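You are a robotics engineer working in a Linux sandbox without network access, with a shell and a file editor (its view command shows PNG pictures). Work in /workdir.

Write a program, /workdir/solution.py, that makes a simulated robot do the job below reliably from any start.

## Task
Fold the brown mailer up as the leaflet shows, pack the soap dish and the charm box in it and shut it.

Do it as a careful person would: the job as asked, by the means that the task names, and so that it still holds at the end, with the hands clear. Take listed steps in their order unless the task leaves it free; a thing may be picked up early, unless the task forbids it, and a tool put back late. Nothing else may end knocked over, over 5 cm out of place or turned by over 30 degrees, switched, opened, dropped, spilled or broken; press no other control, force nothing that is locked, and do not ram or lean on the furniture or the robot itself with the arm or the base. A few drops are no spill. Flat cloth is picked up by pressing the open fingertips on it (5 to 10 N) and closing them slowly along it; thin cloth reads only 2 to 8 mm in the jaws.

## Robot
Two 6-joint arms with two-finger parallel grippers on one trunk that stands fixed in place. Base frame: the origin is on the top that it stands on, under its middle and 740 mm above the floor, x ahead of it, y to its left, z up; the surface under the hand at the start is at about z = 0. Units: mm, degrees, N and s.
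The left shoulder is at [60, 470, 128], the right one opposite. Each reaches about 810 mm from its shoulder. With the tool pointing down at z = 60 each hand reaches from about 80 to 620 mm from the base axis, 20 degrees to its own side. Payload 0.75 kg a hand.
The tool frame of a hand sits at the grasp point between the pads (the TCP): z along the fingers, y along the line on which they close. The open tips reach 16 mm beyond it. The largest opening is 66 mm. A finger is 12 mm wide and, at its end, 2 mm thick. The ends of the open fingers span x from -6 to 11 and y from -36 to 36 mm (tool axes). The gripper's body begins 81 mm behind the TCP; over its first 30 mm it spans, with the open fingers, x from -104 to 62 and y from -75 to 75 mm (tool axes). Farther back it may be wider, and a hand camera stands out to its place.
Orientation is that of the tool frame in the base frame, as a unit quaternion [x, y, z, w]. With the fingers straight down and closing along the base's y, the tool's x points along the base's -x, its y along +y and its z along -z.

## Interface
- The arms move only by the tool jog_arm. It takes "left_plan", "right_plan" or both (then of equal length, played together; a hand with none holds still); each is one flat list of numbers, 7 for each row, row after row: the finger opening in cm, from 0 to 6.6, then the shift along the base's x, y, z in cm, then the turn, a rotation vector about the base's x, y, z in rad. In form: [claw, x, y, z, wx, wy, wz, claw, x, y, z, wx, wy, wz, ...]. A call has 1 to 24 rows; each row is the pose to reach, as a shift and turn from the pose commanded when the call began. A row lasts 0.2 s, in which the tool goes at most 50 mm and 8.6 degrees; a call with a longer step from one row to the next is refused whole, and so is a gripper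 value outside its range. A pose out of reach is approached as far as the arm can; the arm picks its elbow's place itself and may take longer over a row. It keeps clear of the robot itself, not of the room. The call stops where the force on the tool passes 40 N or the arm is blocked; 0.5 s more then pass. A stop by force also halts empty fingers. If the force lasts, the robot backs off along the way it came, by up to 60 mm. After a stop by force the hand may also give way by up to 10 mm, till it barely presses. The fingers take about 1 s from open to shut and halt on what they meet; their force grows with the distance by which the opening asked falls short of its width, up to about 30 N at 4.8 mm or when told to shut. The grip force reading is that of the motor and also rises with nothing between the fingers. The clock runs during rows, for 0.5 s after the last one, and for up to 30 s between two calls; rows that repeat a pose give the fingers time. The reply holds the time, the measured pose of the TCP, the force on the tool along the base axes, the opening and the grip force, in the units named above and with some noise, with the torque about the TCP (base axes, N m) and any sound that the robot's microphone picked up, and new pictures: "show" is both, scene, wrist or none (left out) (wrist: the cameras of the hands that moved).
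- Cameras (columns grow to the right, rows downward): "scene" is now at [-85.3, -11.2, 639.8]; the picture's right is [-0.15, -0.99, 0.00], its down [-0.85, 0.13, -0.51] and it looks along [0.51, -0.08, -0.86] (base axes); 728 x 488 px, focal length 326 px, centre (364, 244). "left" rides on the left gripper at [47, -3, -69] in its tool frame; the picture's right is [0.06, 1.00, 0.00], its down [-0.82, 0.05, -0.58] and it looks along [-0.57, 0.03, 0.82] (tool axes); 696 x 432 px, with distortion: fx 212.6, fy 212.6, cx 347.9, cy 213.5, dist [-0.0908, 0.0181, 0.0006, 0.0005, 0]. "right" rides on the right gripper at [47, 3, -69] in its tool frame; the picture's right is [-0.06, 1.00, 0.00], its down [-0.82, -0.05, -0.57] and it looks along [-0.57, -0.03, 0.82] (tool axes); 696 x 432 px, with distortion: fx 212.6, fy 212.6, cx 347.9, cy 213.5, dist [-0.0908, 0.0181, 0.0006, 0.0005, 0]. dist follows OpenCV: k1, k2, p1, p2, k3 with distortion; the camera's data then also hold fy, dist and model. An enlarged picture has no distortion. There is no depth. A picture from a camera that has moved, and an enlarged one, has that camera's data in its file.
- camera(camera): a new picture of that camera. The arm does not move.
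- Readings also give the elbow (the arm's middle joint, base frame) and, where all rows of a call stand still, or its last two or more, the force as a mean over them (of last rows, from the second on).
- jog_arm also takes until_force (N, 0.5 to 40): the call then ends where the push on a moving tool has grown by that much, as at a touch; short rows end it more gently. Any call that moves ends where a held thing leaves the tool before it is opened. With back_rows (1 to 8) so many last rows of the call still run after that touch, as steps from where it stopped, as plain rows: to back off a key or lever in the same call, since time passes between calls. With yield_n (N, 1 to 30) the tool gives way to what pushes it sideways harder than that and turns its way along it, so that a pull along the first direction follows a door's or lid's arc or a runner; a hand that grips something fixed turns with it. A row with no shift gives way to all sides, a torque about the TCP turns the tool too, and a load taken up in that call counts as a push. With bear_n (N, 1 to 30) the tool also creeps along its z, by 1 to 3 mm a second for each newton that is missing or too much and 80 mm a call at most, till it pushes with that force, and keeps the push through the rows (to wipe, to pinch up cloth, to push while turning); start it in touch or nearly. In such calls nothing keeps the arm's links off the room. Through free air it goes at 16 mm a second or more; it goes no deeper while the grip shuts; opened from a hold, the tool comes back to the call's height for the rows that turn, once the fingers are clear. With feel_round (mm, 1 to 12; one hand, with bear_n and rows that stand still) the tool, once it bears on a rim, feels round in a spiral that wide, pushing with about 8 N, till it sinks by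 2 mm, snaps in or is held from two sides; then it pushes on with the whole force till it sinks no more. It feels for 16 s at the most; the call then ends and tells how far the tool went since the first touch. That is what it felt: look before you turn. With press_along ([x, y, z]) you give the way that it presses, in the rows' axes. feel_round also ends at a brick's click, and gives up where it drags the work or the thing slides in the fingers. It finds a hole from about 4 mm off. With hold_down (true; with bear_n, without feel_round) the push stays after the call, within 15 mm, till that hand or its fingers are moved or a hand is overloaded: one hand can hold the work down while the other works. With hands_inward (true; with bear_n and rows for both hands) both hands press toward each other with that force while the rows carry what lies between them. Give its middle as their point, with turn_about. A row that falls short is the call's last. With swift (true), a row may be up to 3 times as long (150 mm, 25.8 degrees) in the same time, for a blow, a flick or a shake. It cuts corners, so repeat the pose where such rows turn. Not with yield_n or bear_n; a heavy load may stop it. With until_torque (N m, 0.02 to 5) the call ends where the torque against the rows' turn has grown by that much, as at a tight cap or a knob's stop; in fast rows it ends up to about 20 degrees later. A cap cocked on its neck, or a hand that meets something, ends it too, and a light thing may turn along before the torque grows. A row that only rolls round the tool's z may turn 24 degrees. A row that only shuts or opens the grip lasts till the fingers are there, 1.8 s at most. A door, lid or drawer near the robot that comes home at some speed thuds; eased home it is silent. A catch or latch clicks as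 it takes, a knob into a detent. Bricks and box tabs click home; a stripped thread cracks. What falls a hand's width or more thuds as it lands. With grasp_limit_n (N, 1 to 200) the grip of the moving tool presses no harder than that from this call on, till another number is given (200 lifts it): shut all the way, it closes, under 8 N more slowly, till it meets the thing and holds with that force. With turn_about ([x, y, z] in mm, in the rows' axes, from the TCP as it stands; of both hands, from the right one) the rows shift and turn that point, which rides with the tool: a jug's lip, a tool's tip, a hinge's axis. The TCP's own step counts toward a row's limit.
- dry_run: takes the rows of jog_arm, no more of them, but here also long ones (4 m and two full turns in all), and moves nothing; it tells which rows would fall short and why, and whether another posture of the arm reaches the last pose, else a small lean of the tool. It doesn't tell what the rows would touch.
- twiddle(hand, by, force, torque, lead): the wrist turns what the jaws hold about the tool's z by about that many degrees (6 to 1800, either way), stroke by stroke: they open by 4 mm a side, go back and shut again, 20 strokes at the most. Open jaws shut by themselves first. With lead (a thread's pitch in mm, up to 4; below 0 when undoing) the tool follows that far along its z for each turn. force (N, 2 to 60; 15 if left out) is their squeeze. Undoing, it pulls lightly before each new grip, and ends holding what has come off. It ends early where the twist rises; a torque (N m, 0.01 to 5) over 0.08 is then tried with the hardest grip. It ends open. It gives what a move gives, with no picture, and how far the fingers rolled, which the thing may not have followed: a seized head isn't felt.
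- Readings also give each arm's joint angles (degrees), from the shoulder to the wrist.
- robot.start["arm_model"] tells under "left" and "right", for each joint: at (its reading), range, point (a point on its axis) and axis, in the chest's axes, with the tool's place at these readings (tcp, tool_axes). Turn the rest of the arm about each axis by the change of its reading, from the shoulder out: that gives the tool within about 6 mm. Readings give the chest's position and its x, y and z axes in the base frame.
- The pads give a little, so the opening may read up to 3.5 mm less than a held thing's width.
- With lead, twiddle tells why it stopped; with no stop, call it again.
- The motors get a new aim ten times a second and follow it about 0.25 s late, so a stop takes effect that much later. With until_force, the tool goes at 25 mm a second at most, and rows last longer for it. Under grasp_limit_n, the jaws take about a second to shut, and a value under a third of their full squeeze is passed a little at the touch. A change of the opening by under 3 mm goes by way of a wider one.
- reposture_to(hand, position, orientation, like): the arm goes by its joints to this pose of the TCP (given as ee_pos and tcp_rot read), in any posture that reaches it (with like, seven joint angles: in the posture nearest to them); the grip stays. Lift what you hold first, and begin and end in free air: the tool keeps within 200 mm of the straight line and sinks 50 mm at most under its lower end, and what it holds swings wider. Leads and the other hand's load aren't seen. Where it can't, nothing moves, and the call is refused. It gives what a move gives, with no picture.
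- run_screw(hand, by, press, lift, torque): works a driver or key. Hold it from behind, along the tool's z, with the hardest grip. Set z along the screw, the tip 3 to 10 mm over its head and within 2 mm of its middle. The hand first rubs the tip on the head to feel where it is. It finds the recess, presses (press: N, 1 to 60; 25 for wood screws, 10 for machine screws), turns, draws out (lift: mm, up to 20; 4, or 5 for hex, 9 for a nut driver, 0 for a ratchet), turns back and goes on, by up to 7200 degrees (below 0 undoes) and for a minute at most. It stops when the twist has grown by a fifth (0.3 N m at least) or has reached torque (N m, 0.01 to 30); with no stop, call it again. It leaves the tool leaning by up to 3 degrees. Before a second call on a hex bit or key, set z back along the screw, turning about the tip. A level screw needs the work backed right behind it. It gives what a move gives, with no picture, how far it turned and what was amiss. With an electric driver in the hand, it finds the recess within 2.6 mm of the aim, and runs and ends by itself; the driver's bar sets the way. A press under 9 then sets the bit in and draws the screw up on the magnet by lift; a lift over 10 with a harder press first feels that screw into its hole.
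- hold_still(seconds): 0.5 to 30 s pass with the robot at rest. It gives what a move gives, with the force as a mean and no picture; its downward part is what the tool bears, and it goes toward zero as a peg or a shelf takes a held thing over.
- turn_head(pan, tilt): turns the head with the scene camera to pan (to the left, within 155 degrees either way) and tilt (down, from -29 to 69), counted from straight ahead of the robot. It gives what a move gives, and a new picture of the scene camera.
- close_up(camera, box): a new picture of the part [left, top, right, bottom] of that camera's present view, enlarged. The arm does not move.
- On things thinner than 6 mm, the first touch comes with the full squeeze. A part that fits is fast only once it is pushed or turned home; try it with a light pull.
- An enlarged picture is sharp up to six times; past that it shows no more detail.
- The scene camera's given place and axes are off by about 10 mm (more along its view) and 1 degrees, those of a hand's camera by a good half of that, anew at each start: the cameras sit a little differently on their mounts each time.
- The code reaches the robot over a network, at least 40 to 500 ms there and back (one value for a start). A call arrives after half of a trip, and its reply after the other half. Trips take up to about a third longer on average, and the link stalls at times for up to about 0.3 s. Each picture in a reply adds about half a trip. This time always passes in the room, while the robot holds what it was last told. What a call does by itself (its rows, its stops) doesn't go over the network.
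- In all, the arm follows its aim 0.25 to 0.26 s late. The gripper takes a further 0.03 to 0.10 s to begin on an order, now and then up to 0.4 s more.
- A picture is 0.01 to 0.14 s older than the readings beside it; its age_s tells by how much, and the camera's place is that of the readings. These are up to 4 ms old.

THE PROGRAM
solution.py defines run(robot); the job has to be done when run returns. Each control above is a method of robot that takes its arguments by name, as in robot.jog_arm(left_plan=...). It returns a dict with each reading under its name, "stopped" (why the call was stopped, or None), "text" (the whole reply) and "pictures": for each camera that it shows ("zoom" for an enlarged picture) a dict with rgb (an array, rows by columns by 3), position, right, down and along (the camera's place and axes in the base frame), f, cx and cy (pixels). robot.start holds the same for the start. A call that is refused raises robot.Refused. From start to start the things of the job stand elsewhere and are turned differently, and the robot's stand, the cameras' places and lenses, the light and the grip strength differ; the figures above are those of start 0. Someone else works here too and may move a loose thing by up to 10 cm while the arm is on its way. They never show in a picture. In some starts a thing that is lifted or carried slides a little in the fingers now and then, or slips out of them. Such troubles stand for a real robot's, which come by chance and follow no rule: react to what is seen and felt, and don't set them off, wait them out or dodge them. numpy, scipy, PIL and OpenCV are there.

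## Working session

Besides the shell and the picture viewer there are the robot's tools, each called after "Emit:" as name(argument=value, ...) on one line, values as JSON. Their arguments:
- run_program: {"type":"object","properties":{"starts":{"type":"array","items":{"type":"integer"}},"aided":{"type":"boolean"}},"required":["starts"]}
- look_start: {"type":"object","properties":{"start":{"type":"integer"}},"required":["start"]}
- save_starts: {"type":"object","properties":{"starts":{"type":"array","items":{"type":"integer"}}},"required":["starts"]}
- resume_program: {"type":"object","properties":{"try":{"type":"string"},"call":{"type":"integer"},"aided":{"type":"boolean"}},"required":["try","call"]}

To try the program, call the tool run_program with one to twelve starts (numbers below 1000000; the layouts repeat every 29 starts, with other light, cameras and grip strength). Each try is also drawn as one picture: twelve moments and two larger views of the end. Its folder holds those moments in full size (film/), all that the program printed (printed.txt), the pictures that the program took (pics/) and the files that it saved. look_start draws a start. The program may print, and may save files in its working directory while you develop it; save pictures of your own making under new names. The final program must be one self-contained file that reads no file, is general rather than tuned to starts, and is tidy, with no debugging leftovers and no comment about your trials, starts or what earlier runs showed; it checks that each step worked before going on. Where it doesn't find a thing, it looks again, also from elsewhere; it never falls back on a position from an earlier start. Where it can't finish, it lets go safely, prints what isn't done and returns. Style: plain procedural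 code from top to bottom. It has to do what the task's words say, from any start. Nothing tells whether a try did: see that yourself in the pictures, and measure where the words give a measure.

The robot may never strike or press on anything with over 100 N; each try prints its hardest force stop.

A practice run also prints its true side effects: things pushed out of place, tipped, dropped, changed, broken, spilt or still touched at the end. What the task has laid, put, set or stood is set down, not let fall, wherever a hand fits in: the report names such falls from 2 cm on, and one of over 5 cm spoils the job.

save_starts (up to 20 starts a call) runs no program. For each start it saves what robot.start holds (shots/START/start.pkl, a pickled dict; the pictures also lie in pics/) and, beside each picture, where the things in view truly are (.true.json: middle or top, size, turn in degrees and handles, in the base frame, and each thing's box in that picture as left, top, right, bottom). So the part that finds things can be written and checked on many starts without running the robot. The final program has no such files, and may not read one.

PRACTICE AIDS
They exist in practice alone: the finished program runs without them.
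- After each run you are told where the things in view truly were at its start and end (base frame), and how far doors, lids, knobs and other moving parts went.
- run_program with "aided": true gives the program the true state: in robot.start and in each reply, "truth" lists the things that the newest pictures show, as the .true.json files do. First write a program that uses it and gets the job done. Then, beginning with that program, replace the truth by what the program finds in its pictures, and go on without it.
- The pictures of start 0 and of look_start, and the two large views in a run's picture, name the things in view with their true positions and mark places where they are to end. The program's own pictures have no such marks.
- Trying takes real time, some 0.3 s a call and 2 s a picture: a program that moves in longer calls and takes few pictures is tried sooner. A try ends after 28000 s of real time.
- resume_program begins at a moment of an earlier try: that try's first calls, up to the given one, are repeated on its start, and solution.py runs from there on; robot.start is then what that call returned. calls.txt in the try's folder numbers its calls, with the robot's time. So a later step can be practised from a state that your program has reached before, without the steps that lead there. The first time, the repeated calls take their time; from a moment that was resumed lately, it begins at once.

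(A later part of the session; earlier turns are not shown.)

View /workdir/v/ends.png

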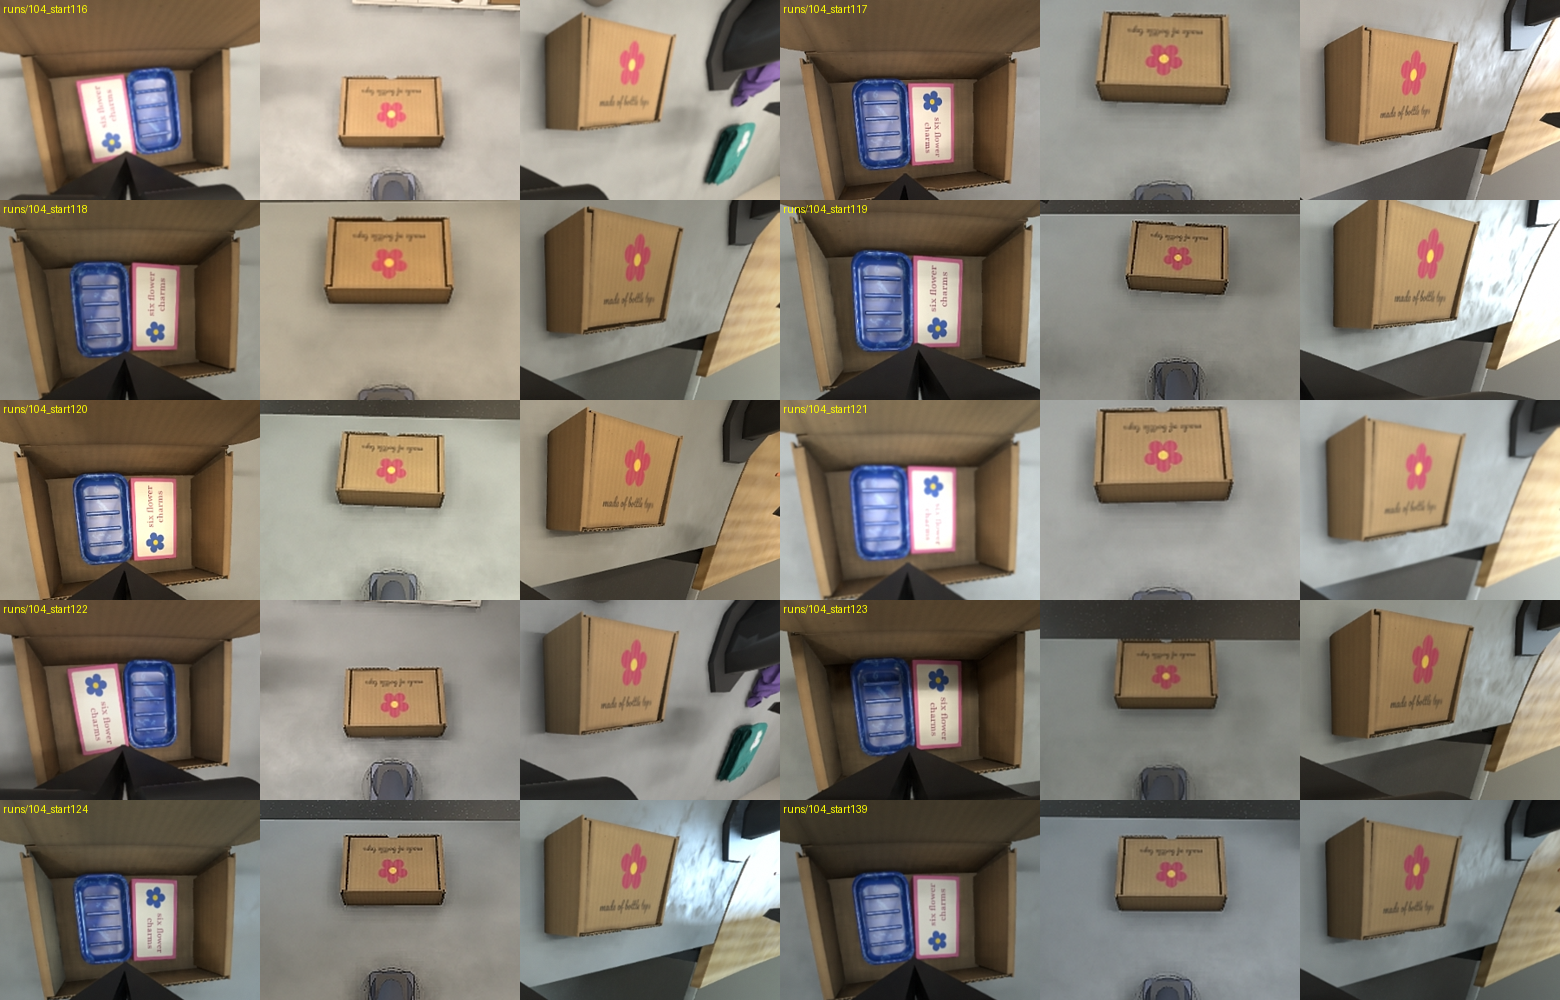

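```bash
cd /workdir && head -c 600 runs/104_start116/calls.txt; echo; grep -n "" runs/104_start116/calls.txt | sed -n '440,500p' | cut -c1-150; ls runs/104_start116/pics | grep png | sort -n | awk -F_ '$1>440 && $1<540' | tr '\n' ' '
```

```text
1 0.8 s reposture_to
2 1.6 s reposture_to
3 5.5 s jog_arm
4 6.8 s turn_head
5 7.0 s camera
6 9.2 s jog_arm
7 9.2 s camera
8 9.4 s camera
9 13.7 s jog_arm
10 13.8 s camera
11 13.9 s camera
12 18.2 s jog_arm
13 18.3 s camera
14 18.5 s camera
15 20.6 s jog_arm
16 20.7 s camera
17 20.8 s camera
18 24.7 s jog_arm
19 24.8 s camera
20 25.0 s camera
21 29.5 s jog_arm
22 29.6 s camera
23 29.7 s camera
24 37.3 s jog_arm
25 37.4 s camera
26 37.6 s camera
27 37.8 s camera
28 38.0 s camera
29 40.1 s jog_arm
30 41.5 s turn_head
31 41.7 s camera
32 43.2 s turn_head
33 43.3 s camera
34 45.4 s jog_arm
35 45.5 
440:440 742.5 s jog_arm
441:441 743.9 s jog_arm
442:442 746.0 s jog_arm
443:443 749.8 s jog_arm
444:444 750.8 s jog_arm
445:445 752.8 s jog_arm
446:446 756.4 s hold_still
447:447 758.8 s jog_arm
448:448 763.4 s jog_arm
449:449 764.2 s reposture_to
450:450 765.0 s reposture_to
451:451 765.1 s camera
452:452 765.3 s camera
453:453 765.5 s camera
454:454 768.3 s camera
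455:455 770.4 s jog_arm
456:456 770.5 s camera
457:457 772.2 s jog_arm
458:458 773.4 s jog_arm
459:459 774.4 s jog_arm
460:460 776.0 s jog_arm
461:461 776.9 s jog_arm
462:462 778.7 s jog_arm
463:463 779.5 s jog_arm
464:464 783.9 s jog_arm
465:465 785.3 s jog_arm
466:466 787.9 s jog_arm
467:467 789.7 s jog_arm
468:468 791.1 s jog_arm
469:469 791.9 s reposture_to
470:470 792.7 s reposture_to
471:471 792.8 s camera
472:472 793.0 s camera
473:473 793.2 s camera
474:474 796.9 s jog_arm
475:475 796.9 s camera
476:476 799.0 s jog_arm
477:477 799.1 s camera
478:478 802.0 s jog_arm
479:479 802.1 s camera
480:480 804.4 s jog_arm
481:481 805.6 s jog_arm
482:482 808.0 s jog_arm
483:483 809.8 s jog_arm
484:484 811.8 s jog_arm
485:485 811.9 s camera
486:486 814.0 s jog_arm
487:487 815.0 s jog_arm
488:488 816.0 s jog_arm
489:489 817.6 s jog_arm
490:490 818.4 s jog_arm
491:491 820.4 s jog_arm
492:492 821.2 s jog_arm
493:493 823.8 s jog_arm
494:494 826.8 s jog_arm
495:495 827.8 s jog_arm
496:496 828.8 s jog_arm
497:497 830.8 s jog_arm
498:498 832.4 s jog_arm
499:499 835.3 s jog_arm
500:500 837.9 s jog_arm
485_scene.png 486_left.png 487_right.png 488_scene.png 490_right.png 505_scene.png 506_left.png 507_right.png 509_right.png 511_scene.png 513_right.png 519_right.png 536_scene.png 537_left.png 538_right.png 
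```

Emit:
run_program(starts=[125,126,127,128,129,130,131,132,133,134])

```text
start 125: the program ran to its end; ended at 1031 s after 445 calls; force stops 0; side effects: none; picture: runs/105_start125/film.png
truly, at the start (base frame, mm): brown mailer middle [181.0, -19.0, 2.0], turned 80.0 degrees; soap dish middle [117.0, 319.0, 9.0], turned -145.0 degrees; brown mailer inside top [177.0, -18.0, 3.0], turned 80.0 degrees; charm box middle [290.0, -229.0, 9.0], turned 122.0 degrees; brown mailer left front ear middle [245.0, -142.0, 2.0], turned to -0.0 degrees (shut 90.0, open 0.0); brown mailer front wall middle [265.0, -34.0, 2.0], turned to 0.0 degrees (shut 90.0, open 0.0); brown mailer right front ear middle [283.0, 74.0, 2.0], turned to -0.0 degrees (shut 90.0, open 0.0); brown mailer right inner wall middle [213.0, 161.0, 2.0], turned to 0.0 degrees (shut 90.0, open 0.0); brown mailer right wall top middle [207.0, 130.0, 2.0], turned to 0.0 degrees (shut 90.0, open 0.0); brown mailer right outer wall middle [201.0, 97.0, 2.0], turned to -0.0 degrees (shut 90.0, open 0.0); brown mailer left outer wall middle [160.0, -135.0, 2.0], turned to -0.0 degrees (shut 90.0, open 0.0); brown mailer left wall top middle [155.0, -168.0, 2.0], turned to 0.0 degrees (shut 90.0, open 0.0); brown mailer left inner wall middle [149.0, -199.0, 2.0], turned to 0.0 degrees (shut 90.0, open 0.0); brown mailer right back ear middle [117.0, 104.0, 2.0], turned to 0.0 degrees (shut 90.0, open 0.0); brown mailer left back ear middle [78.0, -112.0, 2.0], turned to 0.0 degrees (shut 90.0, open 0.0); brown mailer back wall middle [96.0, -4.0, 2.0], turned to -0.0 degrees (shut 90.0, open 0.0)
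truly, at the end (base frame, mm): brown mailer middle [222.0, -1.0, 2.0], turned 91.0 degrees; brown mailer left wall top middle [223.0, -86.0, 61.0], turned to 84.9 degrees (shut 90.0, open 0.0); brown mailer right wall top middle [221.0, 84.0, 61.0], turned to 85.6 degrees (shut 90.0, open 0.0); brown mailer left outer wall middle [223.0, -89.0, 31.0], turned to 89.5 degrees (shut 90.0, open 0.0); brown mailer left inner wall middle [223.0, -82.0, 32.0], turned to 94.4 degrees (shut 90.0, open 0.0); brown mailer left lid wing middle [223.0, -76.0, 37.0], turned to 96.4 degrees (shut 90.0, open 0.0); brown mailer right outer wall middle [221.0, 88.0, 31.0], turned to 89.5 degrees (shut 90.0, open 0.0); brown mailer right inner wall middle [221.0, 80.0, 32.0], turned to 93.7 degrees (shut 90.0, open 0.0); brown mailer right lid wing middle [221.0, 74.0, 37.0], turned to 96.0 degrees (shut 90.0, open 0.0); brown mailer lid middle [222.0, -1.0, 58.0], turned to 91.1 degrees (shut 90.0, open 0.0); brown mailer front wall middle [280.0, 0.0, 31.0], turned to 88.3 degrees (shut 90.0, open 0.0); brown mailer back wall middle [166.0, -2.0, 31.0], turned to 91.3 degrees (shut 90.0, open 0.0)
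truly, parts that move: brown mailer left front ear turns from 90 (shut) to 0 (open) degrees: -0 at the start, -34.2 to 151.4 on the way, 89.5 at the end; brown mailer front wall turns from 90 (shut) to 0 (open) degrees: 0 at the start, 0 to 150.1 on the way, 88.3 at the end; brown mailer right front ear turns from 90 (shut) to 0 (open) degrees: -0 at the start, -34.2 to 152.1 on the way, 89.5 at the end; brown mailer right inner wall turns from 90 (shut) to 0 (open) degrees: 0 at the start, 0 to 109.1 on the way, 93.7 at the end; brown mailer right wall top turns from 90 (shut) to 0 (open) degrees: 0 at the start, 0 to 98.1 on the way, 85.6 at the end; brown mailer right outer wall turns from 90 (shut) to 0 (open) degrees: -0 at the start, -0 to 90.5 on the way, 89.5 at the end; brown mailer left outer wall turns from 90 (shut) to 0 (open) degrees: -0 at the start, -0 to 90.5 on the way, 89.5 at the end; brown mailer left wall top turns from 90 (shut) to 0 (open) degrees: 0 at the start, 0 to 91.8 on the way, 84.9 at the end
The mailer is folded, packed and shut.

start 126: the program ran to its end; ended at 889 s after 481 calls; force stops 0; side effects: none; picture: runs/105_start126/film.png
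truly, at the start (base frame, mm): brown mailer middle [189.0, -24.0, 2.0], turned 78.0 degrees; soap dish middle [64.0, 221.0, 9.0], turned -65.0 degrees; brown mailer inside top [185.0, -24.0, 3.0], turned 78.0 degrees; charm box middle [141.0, -287.0, 9.0], turned -162.0 degrees; brown mailer right front ear middle [294.0, 66.0, 2.0], turned to -0.0 degrees (shut 90.0, open 0.0); brown mailer front wall middle [273.0, -42.0, 2.0], turned to 0.0 degrees (shut 90.0, open 0.0); brown mailer right outer wall middle [212.0, 91.0, 2.0], turned to -0.0 degrees (shut 90.0, open 0.0); brown mailer right wall top middle [219.0, 123.0, 2.0], turned to 0.0 degrees (shut 90.0, open 0.0); brown mailer right inner wall middle [226.0, 155.0, 2.0], turned to 0.0 degrees (shut 90.0, open 0.0); brown mailer left front ear middle [250.0, -149.0, 2.0], turned to -0.0 degrees (shut 90.0, open 0.0); brown mailer right back ear middle [128.0, 100.0, 2.0], turned to 0.0 degrees (shut 90.0, open 0.0); brown mailer back wall middle [104.0, -7.0, 2.0], turned to -0.0 degrees (shut 90.0, open 0.0); brown mailer left inner wall middle [152.0, -204.0, 2.0], turned to 0.0 degrees (shut 90.0, open 0.0); brown mailer left wall top middle [159.0, -172.0, 2.0], turned to 0.0 degrees (shut 90.0, open 0.0); brown mailer left outer wall middle [165.0, -140.0, 2.0], turned to -0.0 degrees (shut 90.0, open 0.0); brown mailer right lid wing middle [41.0, 106.0, 2.0], turned to 0.0 degrees (shut 90.0, open 0.0)
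truly, at the end (base frame, mm): brown mailer middle [231.0, 5.0, 2.0], turned 90.0 degrees; brown mailer right wall top middle [231.0, 90.0, 61.0], turned to 85.6 degrees (shut 90.0, open 0.0); brown mailer left wall top middle [231.0, -80.0, 61.0], turned to 84.8 degrees (shut 90.0, open 0.0); brown mailer right outer wall middle [231.0, 94.0, 31.0], turned to 89.5 degrees (shut 90.0, open 0.0); brown mailer left outer wall middle [231.0, -84.0, 31.0], turned to 89.5 degrees (shut 90.0, open 0.0); brown mailer right inner wall middle [231.0, 86.0, 32.0], turned to 93.7 degrees (shut 90.0, open 0.0); brown mailer left inner wall middle [231.0, -76.0, 32.0], turned to 94.5 degrees (shut 90.0, open 0.0); brown mailer right lid wing middle [231.0, 80.0, 37.0], turned to 96.3 degrees (shut 90.0, open 0.0); brown mailer left lid wing middle [230.0, -70.0, 37.0], turned to 94.2 degrees (shut 90.0, open 0.0); brown mailer lid middle [231.0, 5.0, 58.0], turned to 91.1 degrees (shut 90.0, open 0.0); brown mailer front wall middle [288.0, 5.0, 31.0], turned to 88.5 degrees (shut 90.0, open 0.0); brown mailer tuck flap middle [285.0, 5.0, 30.0], turned to 88.5 degrees (shut 90.0, open 0.0); brown mailer back wall middle [175.0, 5.0, 31.0], turned to 91.3 degrees (shut 90.0, open 0.0)
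truly, parts that move: brown mailer right front ear turns from 90 (shut) to 0 (open) degrees: -0 at the start, -31.2 to 152.1 on the way, 89.5 at the end; brown mailer front wall turns from 90 (shut) to 0 (open) degrees: 0 at the start, 0 to 149.4 on the way, 88.5 at the end; brown mailer right outer wall turns from 90 (shut) to 0 (open) degrees: -0 at the start, -0 to 90.5 on the way, 89.5 at the end; brown mailer right wall top turns from 90 (shut) to 0 (open) degrees: 0 at the start, 0 to 98 on the way, 85.6 at the end; brown mailer right inner wall turns from 90 (shut) to 0 (open) degrees: 0 at the start, 0 to 109.1 on the way, 93.7 at the end; brown mailer left front ear turns from 90 (shut) to 0 (open) degrees: -0 at the start, -31.2 to 153.8 on the way, 89.5 at the end; brown mailer right back ear turns from 90 (shut) to 0 (open) degrees: 0 at the start, -26.4 to 151.7 on the way, 89.5 at the end; brown mailer back wall turns from 90 (shut) to 0 (open) degrees: -0 at the start, -0.1 to 147.4 on the way, 91.3 at the end
The mailer is folded, packed and shut.

start 127: the program ran to its end; ended at 977 s after 466 calls; force stops 0; side effects: none; picture: runs/105_start127/film.png
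truly, at the start (base frame, mm): brown mailer middle [165.0, -61.0, 2.0], turned 62.0 degrees; soap dish middle [177.0, 260.0, 9.0], turned 11.0 degrees; brown mailer inside top [161.0, -59.0, 3.0], turned 62.0 degrees; charm box middle [150.0, -346.0, 9.0], turned -155.0 degrees; brown mailer right front ear middle [291.0, -3.0, 2.0], turned to -0.0 degrees (shut 90.0, open 0.0); brown mailer right outer wall middle [220.0, 44.0, 2.0], turned to -0.0 degrees (shut 90.0, open 0.0); brown mailer right wall top middle [235.0, 73.0, 2.0], turned to 0.0 degrees (shut 90.0, open 0.0); brown mailer right inner wall middle [250.0, 102.0, 2.0], turned to 0.0 degrees (shut 90.0, open 0.0); brown mailer front wall middle [241.0, -100.0, 2.0], turned to 0.0 degrees (shut 90.0, open 0.0); brown mailer right back ear middle [141.0, 76.0, 2.0], turned to 0.0 degrees (shut 90.0, open 0.0); brown mailer back wall middle [89.0, -21.0, 2.0], turned to -0.0 degrees (shut 90.0, open 0.0); brown mailer left front ear middle [189.0, -197.0, 2.0], turned to -0.0 degrees (shut 90.0, open 0.0); brown mailer right lid wing middle [59.0, 106.0, 2.0], turned to 0.0 degrees (shut 90.0, open 0.0); brown mailer left outer wall middle [110.0, -165.0, 2.0], turned to -0.0 degrees (shut 90.0, open 0.0); brown mailer lid middle [14.0, 19.0, 2.0], turned to -0.0 degrees (shut 90.0, open 0.0); brown mailer left back ear middle [39.0, -119.0, 2.0], turned to 0.0 degrees (shut 90.0, open 0.0)
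truly, at the end (base frame, mm): brown mailer middle [234.0, -4.0, 2.0], turned 91.0 degrees; brown mailer left wall top middle [235.0, -89.0, 61.0], turned to 85.7 degrees (shut 90.0, open 0.0); brown mailer right wall top middle [233.0, 81.0, 61.0], turned to 86.0 degrees (shut 90.0, open 0.0); brown mailer left outer wall middle [235.0, -92.0, 31.0], turned to 89.5 degrees (shut 90.0, open 0.0); brown mailer left inner wall middle [235.0, -85.0, 32.0], turned to 93.6 degrees (shut 90.0, open 0.0); brown mailer right outer wall middle [233.0, 85.0, 31.0], turned to 89.5 degrees (shut 90.0, open 0.0); brown mailer left lid wing middle [234.0, -78.0, 37.0], turned to 96.6 degrees (shut 90.0, open 0.0); brown mailer right inner wall middle [233.0, 78.0, 32.0], turned to 93.3 degrees (shut 90.0, open 0.0); brown mailer right lid wing middle [233.0, 71.0, 37.0], turned to 95.8 degrees (shut 90.0, open 0.0); brown mailer lid middle [234.0, -4.0, 58.0], turned to 91.1 degrees (shut 90.0, open 0.0); brown mailer front wall middle [291.0, -3.0, 31.0], turned to 89.1 degrees (shut 90.0, open 0.0); brown mailer tuck flap middle [288.0, -3.0, 30.0], turned to 88.5 degrees (shut 90.0, open 0.0); brown mailer back wall middle [178.0, -4.0, 31.0], turned to 91.3 degrees (shut 90.0, open 0.0)
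truly, parts that move: brown mailer right front ear turns from 90 (shut) to 0 (open) degrees: -0 at the start, -34.7 to 155.5 on the way, 89.5 at the end; brown mailer right outer wall turns from 90 (shut) to 0 (open) degrees: -0 at the start, -0 to 90.5 on the way, 89.5 at the end; brown mailer right wall top turns from 90 (shut) to 0 (open) degrees: 0 at the start, 0 to 97.9 on the way, 86 at the end; brown mailer right inner wall turns from 90 (shut) to 0 (open) degrees: 0 at the start, 0 to 108.5 on the way, 93.3 at the end; brown mailer front wall turns from 90 (shut) to 0 (open) degrees: 0 at the start, 0 to 150.2 on the way, 89.1 at the end; brown mailer right back ear turns from 90 (shut) to 0 (open) degrees: 0 at the start, -22.5 to 144.9 on the way, 89.5 at the end; brown mailer back wall turns from 90 (shut) to 0 (open) degrees: -0 at the start, -0.1 to 146 on the way, 91.3 at the end; brown mailer left front ear turns from 90 (shut) to 0 (open) degrees: -0 at the start, -34.7 to 148.8 on the way, 89.5 at the end
The mailer is folded, packed and shut.

start 128: the program ran to its end; ended at 876 s after 464 calls; force stops 0; side effects: none; picture: runs/105_start128/film.png
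truly, at the start (base frame, mm): brown mailer middle [191.0, -39.0, 2.0], turned 57.0 degrees; soap dish middle [35.0, 268.0, 9.0], turned 16.0 degrees; brown mailer inside top [187.0, -37.0, 3.0], turned 57.0 degrees; charm box middle [276.0, -264.0, 9.0], turned 170.0 degrees; brown mailer right inner wall middle [289.0, 115.0, 2.0], turned to 0.0 degrees (shut 90.0, open 0.0); brown mailer right wall top middle [272.0, 88.0, 2.0], turned to 0.0 degrees (shut 90.0, open 0.0); brown mailer right front ear middle [321.0, 8.0, 2.0], turned to -0.0 degrees (shut 90.0, open 0.0); brown mailer right outer wall middle [254.0, 60.0, 2.0], turned to -0.0 degrees (shut 90.0, open 0.0); brown mailer left front ear middle [203.0, -177.0, 2.0], turned to -0.0 degrees (shut 90.0, open 0.0); brown mailer right back ear middle [178.0, 99.0, 2.0], turned to 0.0 degrees (shut 90.0, open 0.0); brown mailer front wall middle [263.0, -85.0, 2.0], turned to 0.0 degrees (shut 90.0, open 0.0); brown mailer left outer wall middle [127.0, -139.0, 2.0], turned to -0.0 degrees (shut 90.0, open 0.0); brown mailer left wall top middle [110.0, -166.0, 2.0], turned to 0.0 degrees (shut 90.0, open 0.0); brown mailer back wall middle [118.0, 7.0, 2.0], turned to -0.0 degrees (shut 90.0, open 0.0); brown mailer left inner wall middle [92.0, -194.0, 2.0], turned to 0.0 degrees (shut 90.0, open 0.0); brown mailer right lid wing middle [99.0, 136.0, 2.0], turned to 0.0 degrees (shut 90.0, open 0.0)
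truly, at the end (base frame, mm): brown mailer middle [234.0, 4.0, 2.0], turned 90.0 degrees; brown mailer right wall top middle [234.0, 89.0, 61.0], turned to 85.9 degrees (shut 90.0, open 0.0); brown mailer left wall top middle [233.0, -81.0, 61.0], turned to 86.1 degrees (shut 90.0, open 0.0); brown mailer right outer wall middle [234.0, 93.0, 31.0], turned to 89.5 degrees (shut 90.0, open 0.0); brown mailer left outer wall middle [233.0, -84.0, 31.0], turned to 89.5 degrees (shut 90.0, open 0.0); brown mailer right inner wall middle [234.0, 86.0, 32.0], turned to 93.4 degrees (shut 90.0, open 0.0); brown mailer left inner wall middle [233.0, -77.0, 32.0], turned to 93.2 degrees (shut 90.0, open 0.0); brown mailer right lid wing middle [234.0, 79.0, 37.0], turned to 96.5 degrees (shut 90.0, open 0.0); brown mailer left lid wing middle [233.0, -71.0, 37.0], turned to 93.4 degrees (shut 90.0, open 0.0); brown mailer lid middle [234.0, 4.0, 58.0], turned to 91.1 degrees (shut 90.0, open 0.0); brown mailer front wall middle [291.0, 4.0, 31.0], turned to 89.1 degrees (shut 90.0, open 0.0); brown mailer tuck flap middle [288.0, 4.0, 30.0], turned to 88.5 degrees (shut 90.0, open 0.0); brown mailer back wall middle [178.0, 5.0, 31.0], turned to 91.3 degrees (shut 90.0, open 0.0)
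truly, parts that move: brown mailer right inner wall turns from 90 (shut) to 0 (open) degrees: 0 at the start, 0 to 109.2 on the way, 93.4 at the end; brown mailer right wall top turns from 90 (shut) to 0 (open) degrees: 0 at the start, 0 to 98.1 on the way, 85.9 at the end; brown mailer right front ear turns from 90 (shut) to 0 (open) degrees: -0 at the start, -31 to 155 on the way, 89.5 at the end; brown mailer right outer wall turns from 90 (shut) to 0 (open) degrees: -0 at the start, -0 to 90.5 on the way, 89.5 at the end; brown mailer left front ear turns from 90 (shut) to 0 (open) degrees: -0 at the start, -31 to 148.8 on the way, 89.5 at the end; brown mailer right back ear turns from 90 (shut) to 0 (open) degrees: 0 at the start, -24.5 to 148.3 on the way, 89.5 at the end; brown mailer front wall turns from 90 (shut) to 0 (open) degrees: 0 at the start, 0 to 149.4 on the way, 89.1 at the end; brown mailer left outer wall turns from 90 (shut) to 0 (open) degrees: -0 at the start, -0 to 90.4 on the way, 89.5 at the end
The mailer is folded, packed and shut.

start 129: the program ran to its end; ended at 860 s after 476 calls; force stops 0; side effects: none; picture: runs/105_start129/film.png
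truly, at the start (base frame, mm): brown mailer middle [211.0, 19.0, 2.0], turned 114.0 degrees; soap dish middle [210.0, 336.0, 9.0], turned 176.0 degrees; brown mailer inside top [207.0, 17.0, 3.0], turned 114.0 degrees; charm box middle [79.0, -281.0, 9.0], turned 168.0 degrees; brown mailer left front ear middle [333.0, -47.0, 2.0], turned to -0.0 degrees (shut 90.0, open 0.0); brown mailer left wall top middle [272.0, -119.0, 2.0], turned to 0.0 degrees (shut 90.0, open 0.0); brown mailer left outer wall middle [259.0, -89.0, 2.0], turned to -0.0 degrees (shut 90.0, open 0.0); brown mailer left inner wall middle [285.0, -148.0, 2.0], turned to 0.0 degrees (shut 90.0, open 0.0); brown mailer right front ear middle [243.0, 154.0, 2.0], turned to -0.0 degrees (shut 90.0, open 0.0); brown mailer front wall middle [289.0, 54.0, 2.0], turned to 0.0 degrees (shut 90.0, open 0.0); brown mailer left back ear middle [178.0, -116.0, 2.0], turned to 0.0 degrees (shut 90.0, open 0.0); brown mailer right outer wall middle [162.0, 127.0, 2.0], turned to -0.0 degrees (shut 90.0, open 0.0); brown mailer right wall top middle [149.0, 157.0, 2.0], turned to 0.0 degrees (shut 90.0, open 0.0); brown mailer right inner wall middle [136.0, 186.0, 2.0], turned to 0.0 degrees (shut 90.0, open 0.0); brown mailer back wall middle [132.0, -16.0, 2.0], turned to -0.0 degrees (shut 90.0, open 0.0); brown mailer left lid wing middle [94.0, -141.0, 2.0], turned to 0.0 degrees (shut 90.0, open 0.0)
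truly, at the end (base frame, mm): brown mailer left wall top middle [228.0, -90.0, 61.0], turned to 84.0 degrees (shut 90.0, open 0.0); brown mailer right wall top middle [227.0, 81.0, 61.0], turned to 86.3 degrees (shut 90.0, open 0.0); brown mailer left outer wall middle [229.0, -93.0, 31.0], turned to 89.6 degrees (shut 90.0, open 0.0); brown mailer right outer wall middle [227.0, 84.0, 31.0], turned to 89.5 degrees (shut 90.0, open 0.0); brown mailer left inner wall middle [228.0, -86.0, 32.0], turned to 95.3 degrees (shut 90.0, open 0.0); brown mailer left lid wing middle [226.0, -78.0, 37.0], turned to 98.5 degrees (shut 90.0, open 0.0); brown mailer right inner wall middle [227.0, 77.0, 32.0], turned to 93.0 degrees (shut 90.0, open 0.0); brown mailer right lid wing middle [225.0, 71.0, 37.0], turned to 93.4 degrees (shut 90.0, open 0.0); brown mailer lid middle [226.0, -5.0, 58.0], turned to 92.7 degrees (shut 90.0, open 0.0); brown mailer front wall middle [284.0, -4.0, 31.0], turned to 90.1 degrees (shut 90.0, open 0.0); brown mailer tuck flap middle [281.0, -4.0, 30.0], turned to 86.7 degrees (shut 90.0, open 0.0); brown mailer back wall middle [171.0, -5.0, 31.0], turned to 89.7 degrees (shut 90.0, open 0.0)
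truly, parts that move: brown mailer left front ear turns from 90 (shut) to 0 (open) degrees: -0 at the start, -32.2 to 154.6 on the way, 89.5 at the end; brown mailer left wall top turns from 90 (shut) to 0 (open) degrees: 0 at the start, 0 to 91.2 on the way, 84 at the end; brown mailer left outer wall turns from 90 (shut) to 0 (open) degrees: -0 at the start, -0 to 90.4 on the way, 89.6 at the end; brown mailer left inner wall turns from 90 (shut) to 0 (open) degrees: 0 at the start, 0 to 110.7 on the way, 95.3 at the end; brown mailer right front ear turns from 90 (shut) to 0 (open) degrees: -0 at the start, -32.2 to 151.9 on the way, 89.5 at the end; brown mailer front wall turns from 90 (shut) to 0 (open) degrees: 0 at the start, 0 to 149.6 on the way, 90.1 at the end; brown mailer left back ear turns from 90 (shut) to 0 (open) degrees: 0 at the start, -21.2 to 147.9 on the way, 89.5 at the end; brown mailer right outer wall turns from 90 (shut) to 0 (open) degrees: -0 at the start, -0 to 90.5 on the way, 89.5 at the end
The mailer is folded, packed and shut.

start 130: the program ran to its end; ended at 1081 s after 508 calls; force stops 0; side effects: none; picture: runs/105_start130/film.png
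truly, at the start (base frame, mm): brown mailer middle [188.0, -48.0, 2.0], turned 53.0 degrees; soap dish middle [236.0, 227.0, 9.0], turned -167.0 degrees; brown mailer inside top [185.0, -46.0, 3.0], turned 53.0 degrees; charm box middle [149.0, -296.0, 9.0], turned -20.0 degrees; brown mailer right front ear middle [322.0, -11.0, 2.0], turned to -0.0 degrees (shut 90.0, open 0.0); brown mailer right inner wall middle [298.0, 99.0, 2.0], turned to 0.0 degrees (shut 90.0, open 0.0); brown mailer right wall top middle [278.0, 73.0, 2.0], turned to 0.0 degrees (shut 90.0, open 0.0); brown mailer right outer wall middle [259.0, 47.0, 2.0], turned to -0.0 degrees (shut 90.0, open 0.0); brown mailer front wall middle [257.0, -99.0, 2.0], turned to 0.0 degrees (shut 90.0, open 0.0); brown mailer right back ear middle [186.0, 91.0, 2.0], turned to 0.0 degrees (shut 90.0, open 0.0); brown mailer left front ear middle [191.0, -187.0, 2.0], turned to -0.0 degrees (shut 90.0, open 0.0); brown mailer back wall middle [119.0, 3.0, 2.0], turned to -0.0 degrees (shut 90.0, open 0.0); brown mailer left outer wall middle [118.0, -143.0, 2.0], turned to -0.0 degrees (shut 90.0, open 0.0); brown mailer right lid wing middle [110.0, 133.0, 2.0], turned to 0.0 degrees (shut 90.0, open 0.0); brown mailer left wall top middle [98.0, -169.0, 2.0], turned to 0.0 degrees (shut 90.0, open 0.0); brown mailer left inner wall middle [79.0, -195.0, 2.0], turned to 0.0 degrees (shut 90.0, open 0.0)
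truly, at the end (base frame, mm): brown mailer middle [211.0, -13.0, 2.0], turned 89.0 degrees; brown mailer left wall top middle [209.0, -99.0, 61.0], turned to 85.2 degrees (shut 90.0, open 0.0); brown mailer right wall top middle [213.0, 72.0, 61.0], turned to 84.1 degrees (shut 90.0, open 0.0); brown mailer left outer wall middle [209.0, -102.0, 31.0], turned to 89.5 degrees (shut 90.0, open 0.0); brown mailer right outer wall middle [213.0, 75.0, 31.0], turned to 89.6 degrees (shut 90.0, open 0.0); brown mailer left inner wall middle [209.0, -95.0, 32.0], turned to 94.1 degrees (shut 90.0, open 0.0); brown mailer right inner wall middle [213.0, 68.0, 32.0], turned to 95.2 degrees (shut 90.0, open 0.0); brown mailer left lid wing middle [209.0, -88.0, 37.0], turned to 95.5 degrees (shut 90.0, open 0.0); brown mailer right lid wing middle [213.0, 62.0, 37.0], turned to 94.8 degrees (shut 90.0, open 0.0); brown mailer lid middle [211.0, -13.0, 58.0], turned to 91.1 degrees (shut 90.0, open 0.0); brown mailer front wall middle [269.0, -15.0, 31.0], turned to 87.7 degrees (shut 90.0, open 0.0); brown mailer back wall middle [155.0, -12.0, 31.0], turned to 91.3 degrees (shut 90.0, open 0.0)
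truly, parts that move: brown mailer right front ear turns from 90 (shut) to 0 (open) degrees: -0 at the start, -39 to 151.2 on the way, 89.5 at the end; brown mailer right inner wall turns from 90 (shut) to 0 (open) degrees: 0 at the start, 0 to 111 on the way, 95.2 at the end; brown mailer right wall top turns from 90 (shut) to 0 (open) degrees: 0 at the start, 0 to 97.8 on the way, 84.1 at the end; brown mailer right outer wall turns from 90 (shut) to 0 (open) degrees: -0 at the start, -0 to 90.4 on the way, 89.6 at the end; brown mailer front wall turns from 90 (shut) to 0 (open) degrees: 0 at the start, 0 to 151.3 on the way, 87.7 at the end; brown mailer right back ear turns from 90 (shut) to 0 (open) degrees: 0 at the start, -22.2 to 143.4 on the way, 89.5 at the end; brown mailer left front ear turns from 90 (shut) to 0 (open) degrees: -0 at the start, -39 to 151.9 on the way, 89.5 at the end; brown mailer back wall turns from 90 (shut) to 0 (open) degrees: -0 at the start, -0.1 to 145.8 on the way, 91.3 at the end
A step has to be done again: the soap dish is not in the hand.
The mailer is folded, packed and shut.

start 131: the program ran to its end; ended at 890 s after 458 calls; force stops 0; side effects: none; picture: runs/105_start131/film.png
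truly, at the start (base frame, mm): brown mailer middle [171.0, 98.0, 2.0], turned 108.0 degrees; soap dish middle [226.0, 423.0, 9.0], turned -32.0 degrees; brown mailer inside top [167.0, 96.0, 3.0], turned 108.0 degrees; charm box middle [127.0, -322.0, 9.0], turned 50.0 degrees; brown mailer left front ear middle [286.0, 20.0, 2.0], turned to -0.0 degrees (shut 90.0, open 0.0); brown mailer left outer wall middle [208.0, -14.0, 2.0], turned to -0.0 degrees (shut 90.0, open 0.0); brown mailer left wall top middle [218.0, -45.0, 2.0], turned to 0.0 degrees (shut 90.0, open 0.0); brown mailer left inner wall middle [228.0, -76.0, 2.0], turned to 0.0 degrees (shut 90.0, open 0.0); brown mailer front wall middle [252.0, 125.0, 2.0], turned to 0.0 degrees (shut 90.0, open 0.0); brown mailer left back ear middle [125.0, -33.0, 2.0], turned to 0.0 degrees (shut 90.0, open 0.0); brown mailer back wall middle [89.0, 71.0, 2.0], turned to -0.0 degrees (shut 90.0, open 0.0); brown mailer right front ear middle [217.0, 229.0, 2.0], turned to -0.0 degrees (shut 90.0, open 0.0); brown mailer right outer wall middle [134.0, 210.0, 2.0], turned to -0.0 degrees (shut 90.0, open 0.0); brown mailer left lid wing middle [39.0, -50.0, 2.0], turned to 0.0 degrees (shut 90.0, open 0.0); brown mailer right inner wall middle [113.0, 272.0, 2.0], turned to 0.0 degrees (shut 90.0, open 0.0); brown mailer right wall top middle [123.0, 241.0, 2.0], turned to 0.0 degrees (shut 90.0, open 0.0)
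truly, at the end (base frame, mm): brown mailer middle [236.0, -3.0, 2.0], turned 87.0 degrees; brown mailer left wall top middle [232.0, -88.0, 61.0], turned to 84.5 degrees (shut 90.0, open 0.0); brown mailer right wall top middle [240.0, 82.0, 61.0], turned to 85.9 degrees (shut 90.0, open 0.0); brown mailer left outer wall middle [231.0, -91.0, 31.0], turned to 89.6 degrees (shut 90.0, open 0.0); brown mailer right outer wall middle [240.0, 86.0, 31.0], turned to 89.5 degrees (shut 90.0, open 0.0); brown mailer left inner wall middle [232.0, -84.0, 32.0], turned to 94.7 degrees (shut 90.0, open 0.0); brown mailer right inner wall middle [240.0, 79.0, 32.0], turned to 93.4 degrees (shut 90.0, open 0.0); brown mailer right lid wing middle [239.0, 71.0, 37.0], turned to 98.7 degrees (shut 90.0, open 0.0); brown mailer left lid wing middle [232.0, -75.0, 37.0], turned to 102.0 degrees (shut 90.0, open 0.0); brown mailer lid middle [236.0, -3.0, 58.0], turned to 91.1 degrees (shut 90.0, open 0.0); brown mailer front wall middle [293.0, -5.0, 31.0], turned to 89.1 degrees (shut 90.0, open 0.0); brown mailer back wall middle [180.0, 0.0, 31.0], turned to 91.3 degrees (shut 90.0, open 0.0)
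truly, parts that move: brown mailer left front ear turns from 90 (shut) to 0 (open) degrees: -0 at the start, -33 to 152.6 on the way, 89.5 at the end; brown mailer left outer wall turns from 90 (shut) to 0 (open) degrees: -0 at the start, -0 to 90.4 on the way, 89.6 at the end; brown mailer left wall top turns from 90 (shut) to 0 (open) degrees: 0 at the start, 0 to 91.8 on the way, 84.5 at the end; brown mailer left inner wall turns from 90 (shut) to 0 (open) degrees: 0 at the start, 0 to 109.3 on the way, 94.7 at the end; brown mailer front wall turns from 90 (shut) to 0 (open) degrees: 0 at the start, 0 to 149.8 on the way, 89.1 at the end; brown mailer left back ear turns from 90 (shut) to 0 (open) degrees: 0 at the start, -27.8 to 150.1 on the way, 89.5 at the end; brown mailer back wall turns from 90 (shut) to 0 (open) degrees: -0 at the start, -0 to 147.9 on the way, 91.3 at the end; brown mailer right front ear turns from 90 (shut) to 0 (open) degrees: -0 at the start, -33 to 150.4 on the way, 89.5 at the end
The mailer is folded, packed and shut.

start 132: the program ran to its end; ended at 802 s after 444 calls; force stops 0; side effects: none; picture: runs/105_start132/film.png
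truly, at the start (base frame, mm): brown mailer middle [215.0, -18.0, 2.0], turned 88.0 degrees; soap dish middle [146.0, 312.0, 9.0], turned -58.0 degrees; brown mailer inside top [211.0, -18.0, 3.0], turned 88.0 degrees; charm box middle [223.0, -353.0, 9.0], turned 34.0 degrees; brown mailer left front ear middle [296.0, -131.0, 2.0], turned to -0.0 degrees (shut 90.0, open 0.0); brown mailer left outer wall middle [212.0, -136.0, 2.0], turned to -0.0 degrees (shut 90.0, open 0.0); brown mailer left wall top middle [211.0, -169.0, 2.0], turned to 0.0 degrees (shut 90.0, open 0.0); brown mailer left inner wall middle [210.0, -201.0, 2.0], turned to 0.0 degrees (shut 90.0, open 0.0); brown mailer front wall middle [301.0, -21.0, 2.0], turned to 0.0 degrees (shut 90.0, open 0.0); brown mailer right front ear middle [303.0, 89.0, 2.0], turned to -0.0 degrees (shut 90.0, open 0.0); brown mailer right wall top middle [219.0, 132.0, 2.0], turned to 0.0 degrees (shut 90.0, open 0.0); brown mailer right inner wall middle [220.0, 165.0, 2.0], turned to 0.0 degrees (shut 90.0, open 0.0); brown mailer right outer wall middle [218.0, 100.0, 2.0], turned to -0.0 degrees (shut 90.0, open 0.0); brown mailer left back ear middle [127.0, -126.0, 2.0], turned to 0.0 degrees (shut 90.0, open 0.0); brown mailer back wall middle [129.0, -16.0, 2.0], turned to -0.0 degrees (shut 90.0, open 0.0); brown mailer right back ear middle [134.0, 94.0, 2.0], turned to 0.0 degrees (shut 90.0, open 0.0)
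truly, at the end (base frame, mm): brown mailer middle [232.0, -3.0, 2.0], turned 90.0 degrees; brown mailer left wall top middle [232.0, -88.0, 61.0], turned to 84.7 degrees (shut 90.0, open 0.0); brown mailer right wall top middle [233.0, 83.0, 61.0], turned to 86.5 degrees (shut 90.0, open 0.0); brown mailer left outer wall middle [232.0, -91.0, 31.0], turned to 89.5 degrees (shut 90.0, open 0.0); brown mailer left inner wall middle [232.0, -84.0, 32.0], turned to 94.5 degrees (shut 90.0, open 0.0); brown mailer right outer wall middle [233.0, 86.0, 31.0], turned to 89.5 degrees (shut 90.0, open 0.0); brown mailer left lid wing middle [232.0, -77.0, 37.0], turned to 96.1 degrees (shut 90.0, open 0.0); brown mailer right inner wall middle [233.0, 79.0, 32.0], turned to 92.8 degrees (shut 90.0, open 0.0); brown mailer right lid wing middle [233.0, 72.0, 37.0], turned to 96.2 degrees (shut 90.0, open 0.0); brown mailer lid middle [232.0, -3.0, 58.0], turned to 91.1 degrees (shut 90.0, open 0.0); brown mailer front wall middle [290.0, -3.0, 31.0], turned to 88.9 degrees (shut 90.0, open 0.0); brown mailer tuck flap middle [286.0, -3.0, 30.0], turned to 88.5 degrees (shut 90.0, open 0.0); brown mailer back wall middle [177.0, -2.0, 31.0], turned to 91.3 degrees (shut 90.0, open 0.0)
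truly, parts that move: brown mailer left front ear turns from 90 (shut) to 0 (open) degrees: -0 at the start, -26.8 to 150.7 on the way, 89.5 at the end; brown mailer left outer wall turns from 90 (shut) to 0 (open) degrees: -0 at the start, -0 to 90.4 on the way, 89.5 at the end; brown mailer left wall top turns from 90 (shut) to 0 (open) degrees: 0 at the start, 0 to 91.1 on the way, 84.7 at the end; brown mailer left inner wall turns from 90 (shut) to 0 (open) degrees: 0 at the start, 0 to 110.1 on the way, 94.5 at the end; brown mailer front wall turns from 90 (shut) to 0 (open) degrees: 0 at the start, 0 to 147.8 on the way, 88.9 at the end; brown mailer right front ear turns from 90 (shut) to 0 (open) degrees: -0 at the start, -26.8 to 148.5 on the way, 89.5 at the end; brown mailer right wall top turns from 90 (shut) to 0 (open) degrees: 0 at the start, 0 to 97.8 on the way, 86.5 at the end; brown mailer right inner wall turns from 90 (shut) to 0 (open) degrees: 0 at the start, 0 to 102.7 on the way, 92.8 at the end
The mailer is folded, packed and shut.

start 133: the program ran to its end; ended at 831 s after 459 calls; force stops 0; side effects: none; picture: runs/105_start133/film.png
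truly, at the start (base frame, mm): brown mailer middle [195.0, 46.0, 2.0], turned 111.0 degrees; soap dish middle [270.0, 399.0, 9.0], turned -55.0 degrees; brown mailer inside top [191.0, 45.0, 3.0], turned 111.0 degrees; charm box middle [205.0, -271.0, 9.0], turned -166.0 degrees; brown mailer left front ear middle [313.0, -27.0, 2.0], turned to -0.0 degrees (shut 90.0, open 0.0); brown mailer left outer wall middle [237.0, -64.0, 2.0], turned to -0.0 degrees (shut 90.0, open 0.0); brown mailer left wall top middle [249.0, -95.0, 2.0], turned to 0.0 degrees (shut 90.0, open 0.0); brown mailer front wall middle [275.0, 76.0, 2.0], turned to 0.0 degrees (shut 90.0, open 0.0); brown mailer left inner wall middle [260.0, -125.0, 2.0], turned to 0.0 degrees (shut 90.0, open 0.0); brown mailer left back ear middle [155.0, -87.0, 2.0], turned to 0.0 degrees (shut 90.0, open 0.0); brown mailer back wall middle [115.0, 16.0, 2.0], turned to -0.0 degrees (shut 90.0, open 0.0); brown mailer right front ear middle [235.0, 179.0, 2.0], turned to -0.0 degrees (shut 90.0, open 0.0); brown mailer right outer wall middle [153.0, 156.0, 2.0], turned to -0.0 degrees (shut 90.0, open 0.0); brown mailer right wall top middle [142.0, 187.0, 2.0], turned to 0.0 degrees (shut 90.0, open 0.0); brown mailer right inner wall middle [130.0, 217.0, 2.0], turned to 0.0 degrees (shut 90.0, open 0.0); brown mailer left lid wing middle [70.0, -107.0, 2.0], turned to 0.0 degrees (shut 90.0, open 0.0)
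truly, at the end (base frame, mm): brown mailer middle [238.0, -2.0, 2.0], turned 91.0 degrees; brown mailer left wall top middle [239.0, -87.0, 61.0], turned to 85.5 degrees (shut 90.0, open 0.0); brown mailer right wall top middle [238.0, 83.0, 61.0], turned to 85.7 degrees (shut 90.0, open 0.0); brown mailer left outer wall middle [239.0, -90.0, 31.0], turned to 89.5 degrees (shut 90.0, open 0.0); brown mailer right outer wall middle [238.0, 87.0, 31.0], turned to 89.5 degrees (shut 90.0, open 0.0); brown mailer left inner wall middle [239.0, -83.0, 32.0], turned to 93.8 degrees (shut 90.0, open 0.0); brown mailer right inner wall middle [238.0, 80.0, 32.0], turned to 93.6 degrees (shut 90.0, open 0.0); brown mailer left lid wing middle [238.0, -75.0, 37.0], turned to 99.3 degrees (shut 90.0, open 0.0); brown mailer right lid wing middle [237.0, 73.0, 37.0], turned to 96.1 degrees (shut 90.0, open 0.0); brown mailer lid middle [237.0, -2.0, 58.0], turned to 91.9 degrees (shut 90.0, open 0.0); brown mailer front wall middle [296.0, -1.0, 31.0], turned to 88.1 degrees (shut 90.0, open 0.0); brown mailer back wall middle [182.0, -2.0, 31.0], turned to 90.5 degrees (shut 90.0, open 0.0)
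truly, parts that move: brown mailer left front ear turns from 90 (shut) to 0 (open) degrees: -0 at the start, -30.5 to 148.9 on the way, 89.5 at the end; brown mailer left outer wall turns from 90 (shut) to 0 (open) degrees: -0 at the start, -0 to 90.5 on the way, 89.5 at the end; brown mailer left wall top turns from 90 (shut) to 0 (open) degrees: 0 at the start, 0 to 91.5 on the way, 85.5 at the end; brown mailer front wall turns from 90 (shut) to 0 (open) degrees: 0 at the start, 0 to 149.2 on the way, 88.1 at the end; brown mailer left inner wall turns from 90 (shut) to 0 (open) degrees: 0 at the start, 0 to 109.5 on the way, 93.8 at the end; brown mailer left back ear turns from 90 (shut) to 0 (open) degrees: 0 at the start, -25.5 to 150 on the way, 89.5 at the end; brown mailer back wall turns from 90 (shut) to 0 (open) degrees: -0 at the start, -0.1 to 147.1 on the way, 90.5 at the end; brown mailer right front ear turns from 90 (shut) to 0 (open) degrees: -0 at the start, -30.5 to 152 on the way, 89.5 at the end
The mailer is folded, packed and shut.

start 134: the program ran to its end; ended at 877 s after 451 calls; force stops 0; side effects: none; picture: runs/105_start134/film.png
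truly, at the start (base frame, mm): brown mailer middle [202.0, 54.0, 2.0], turned 74.0 degrees; soap dish middle [138.0, 315.0, 9.0], turned -55.0 degrees; brown mailer inside top [198.0, 56.0, 3.0], turned 74.0 degrees; charm box middle [88.0, -287.0, 9.0], turned 49.0 degrees; brown mailer left front ear middle [253.0, -74.0, 2.0], turned to -0.0 degrees (shut 90.0, open 0.0); brown mailer front wall middle [284.0, 31.0, 2.0], turned to 0.0 degrees (shut 90.0, open 0.0); brown mailer left outer wall middle [169.0, -59.0, 2.0], turned to -0.0 degrees (shut 90.0, open 0.0); brown mailer left wall top middle [160.0, -91.0, 2.0], turned to 0.0 degrees (shut 90.0, open 0.0); brown mailer right front ear middle [313.0, 137.0, 2.0], turned to -0.0 degrees (shut 90.0, open 0.0); brown mailer left inner wall middle [151.0, -122.0, 2.0], turned to 0.0 degrees (shut 90.0, open 0.0); brown mailer right wall top middle [243.0, 199.0, 2.0], turned to 0.0 degrees (shut 90.0, open 0.0); brown mailer right inner wall middle [252.0, 231.0, 2.0], turned to 0.0 degrees (shut 90.0, open 0.0); brown mailer right outer wall middle [234.0, 168.0, 2.0], turned to -0.0 degrees (shut 90.0, open 0.0); brown mailer left back ear middle [90.0, -28.0, 2.0], turned to 0.0 degrees (shut 90.0, open 0.0); brown mailer right back ear middle [151.0, 183.0, 2.0], turned to 0.0 degrees (shut 90.0, open 0.0); brown mailer back wall middle [119.0, 78.0, 2.0], turned to -0.0 degrees (shut 90.0, open 0.0)
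truly, at the end (base frame, mm): brown mailer middle [241.0, -8.0, 2.0], turned 91.0 degrees; brown mailer left wall top middle [242.0, -93.0, 61.0], turned to 85.0 degrees (shut 90.0, open 0.0); brown mailer right wall top middle [240.0, 77.0, 61.0], turned to 86.2 degrees (shut 90.0, open 0.0); brown mailer left outer wall middle [242.0, -96.0, 31.0], turned to 89.5 degrees (shut 90.0, open 0.0); brown mailer left inner wall middle [242.0, -89.0, 32.0], turned to 94.2 degrees (shut 90.0, open 0.0); brown mailer right outer wall middle [240.0, 81.0, 31.0], turned to 89.5 degrees (shut 90.0, open 0.0); brown mailer left lid wing middle [241.0, -82.0, 37.0], turned to 98.1 degrees (shut 90.0, open 0.0); brown mailer right inner wall middle [240.0, 73.0, 32.0], turned to 93.1 degrees (shut 90.0, open 0.0); brown mailer right lid wing middle [240.0, 65.0, 37.0], turned to 99.8 degrees (shut 90.0, open 0.0); brown mailer lid middle [241.0, -8.0, 58.0], turned to 91.1 degrees (shut 90.0, open 0.0); brown mailer front wall middle [298.0, -7.0, 31.0], turned to 89.1 degrees (shut 90.0, open 0.0); brown mailer back wall middle [185.0, -8.0, 31.0], turned to 91.3 degrees (shut 90.0, open 0.0)
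truly, parts that move: brown mailer left front ear turns from 90 (shut) to 0 (open) degrees: -0 at the start, -32.1 to 151.1 on the way, 89.5 at the end; brown mailer front wall turns from 90 (shut) to 0 (open) degrees: 0 at the start, 0 to 149.6 on the way, 89.1 at the end; brown mailer left outer wall turns from 90 (shut) to 0 (open) degrees: -0 at the start, -0 to 90.4 on the way, 89.5 at the end; brown mailer left wall top turns from 90 (shut) to 0 (open) degrees: 0 at the start, 0 to 91.7 on the way, 85 at the end; brown mailer right front ear turns from 90 (shut) to 0 (open) degrees: -0 at the start, -32.1 to 152 on the way, 89.5 at the end; brown mailer left inner wall turns from 90 (shut) to 0 (open) degrees: 0 at the start, 0 to 111 on the way, 94.2 at the end; brown mailer right wall top turns from 90 (shut) to 0 (open) degrees: 0 at the start, 0 to 98.3 on the way, 86.2 at the end; brown mailer right inner wall turns from 90 (shut) to 0 (open) degrees: 0 at the start, 0 to 109 on the way, 93.1 at the end
The mailer is folded, packed and shut.
```

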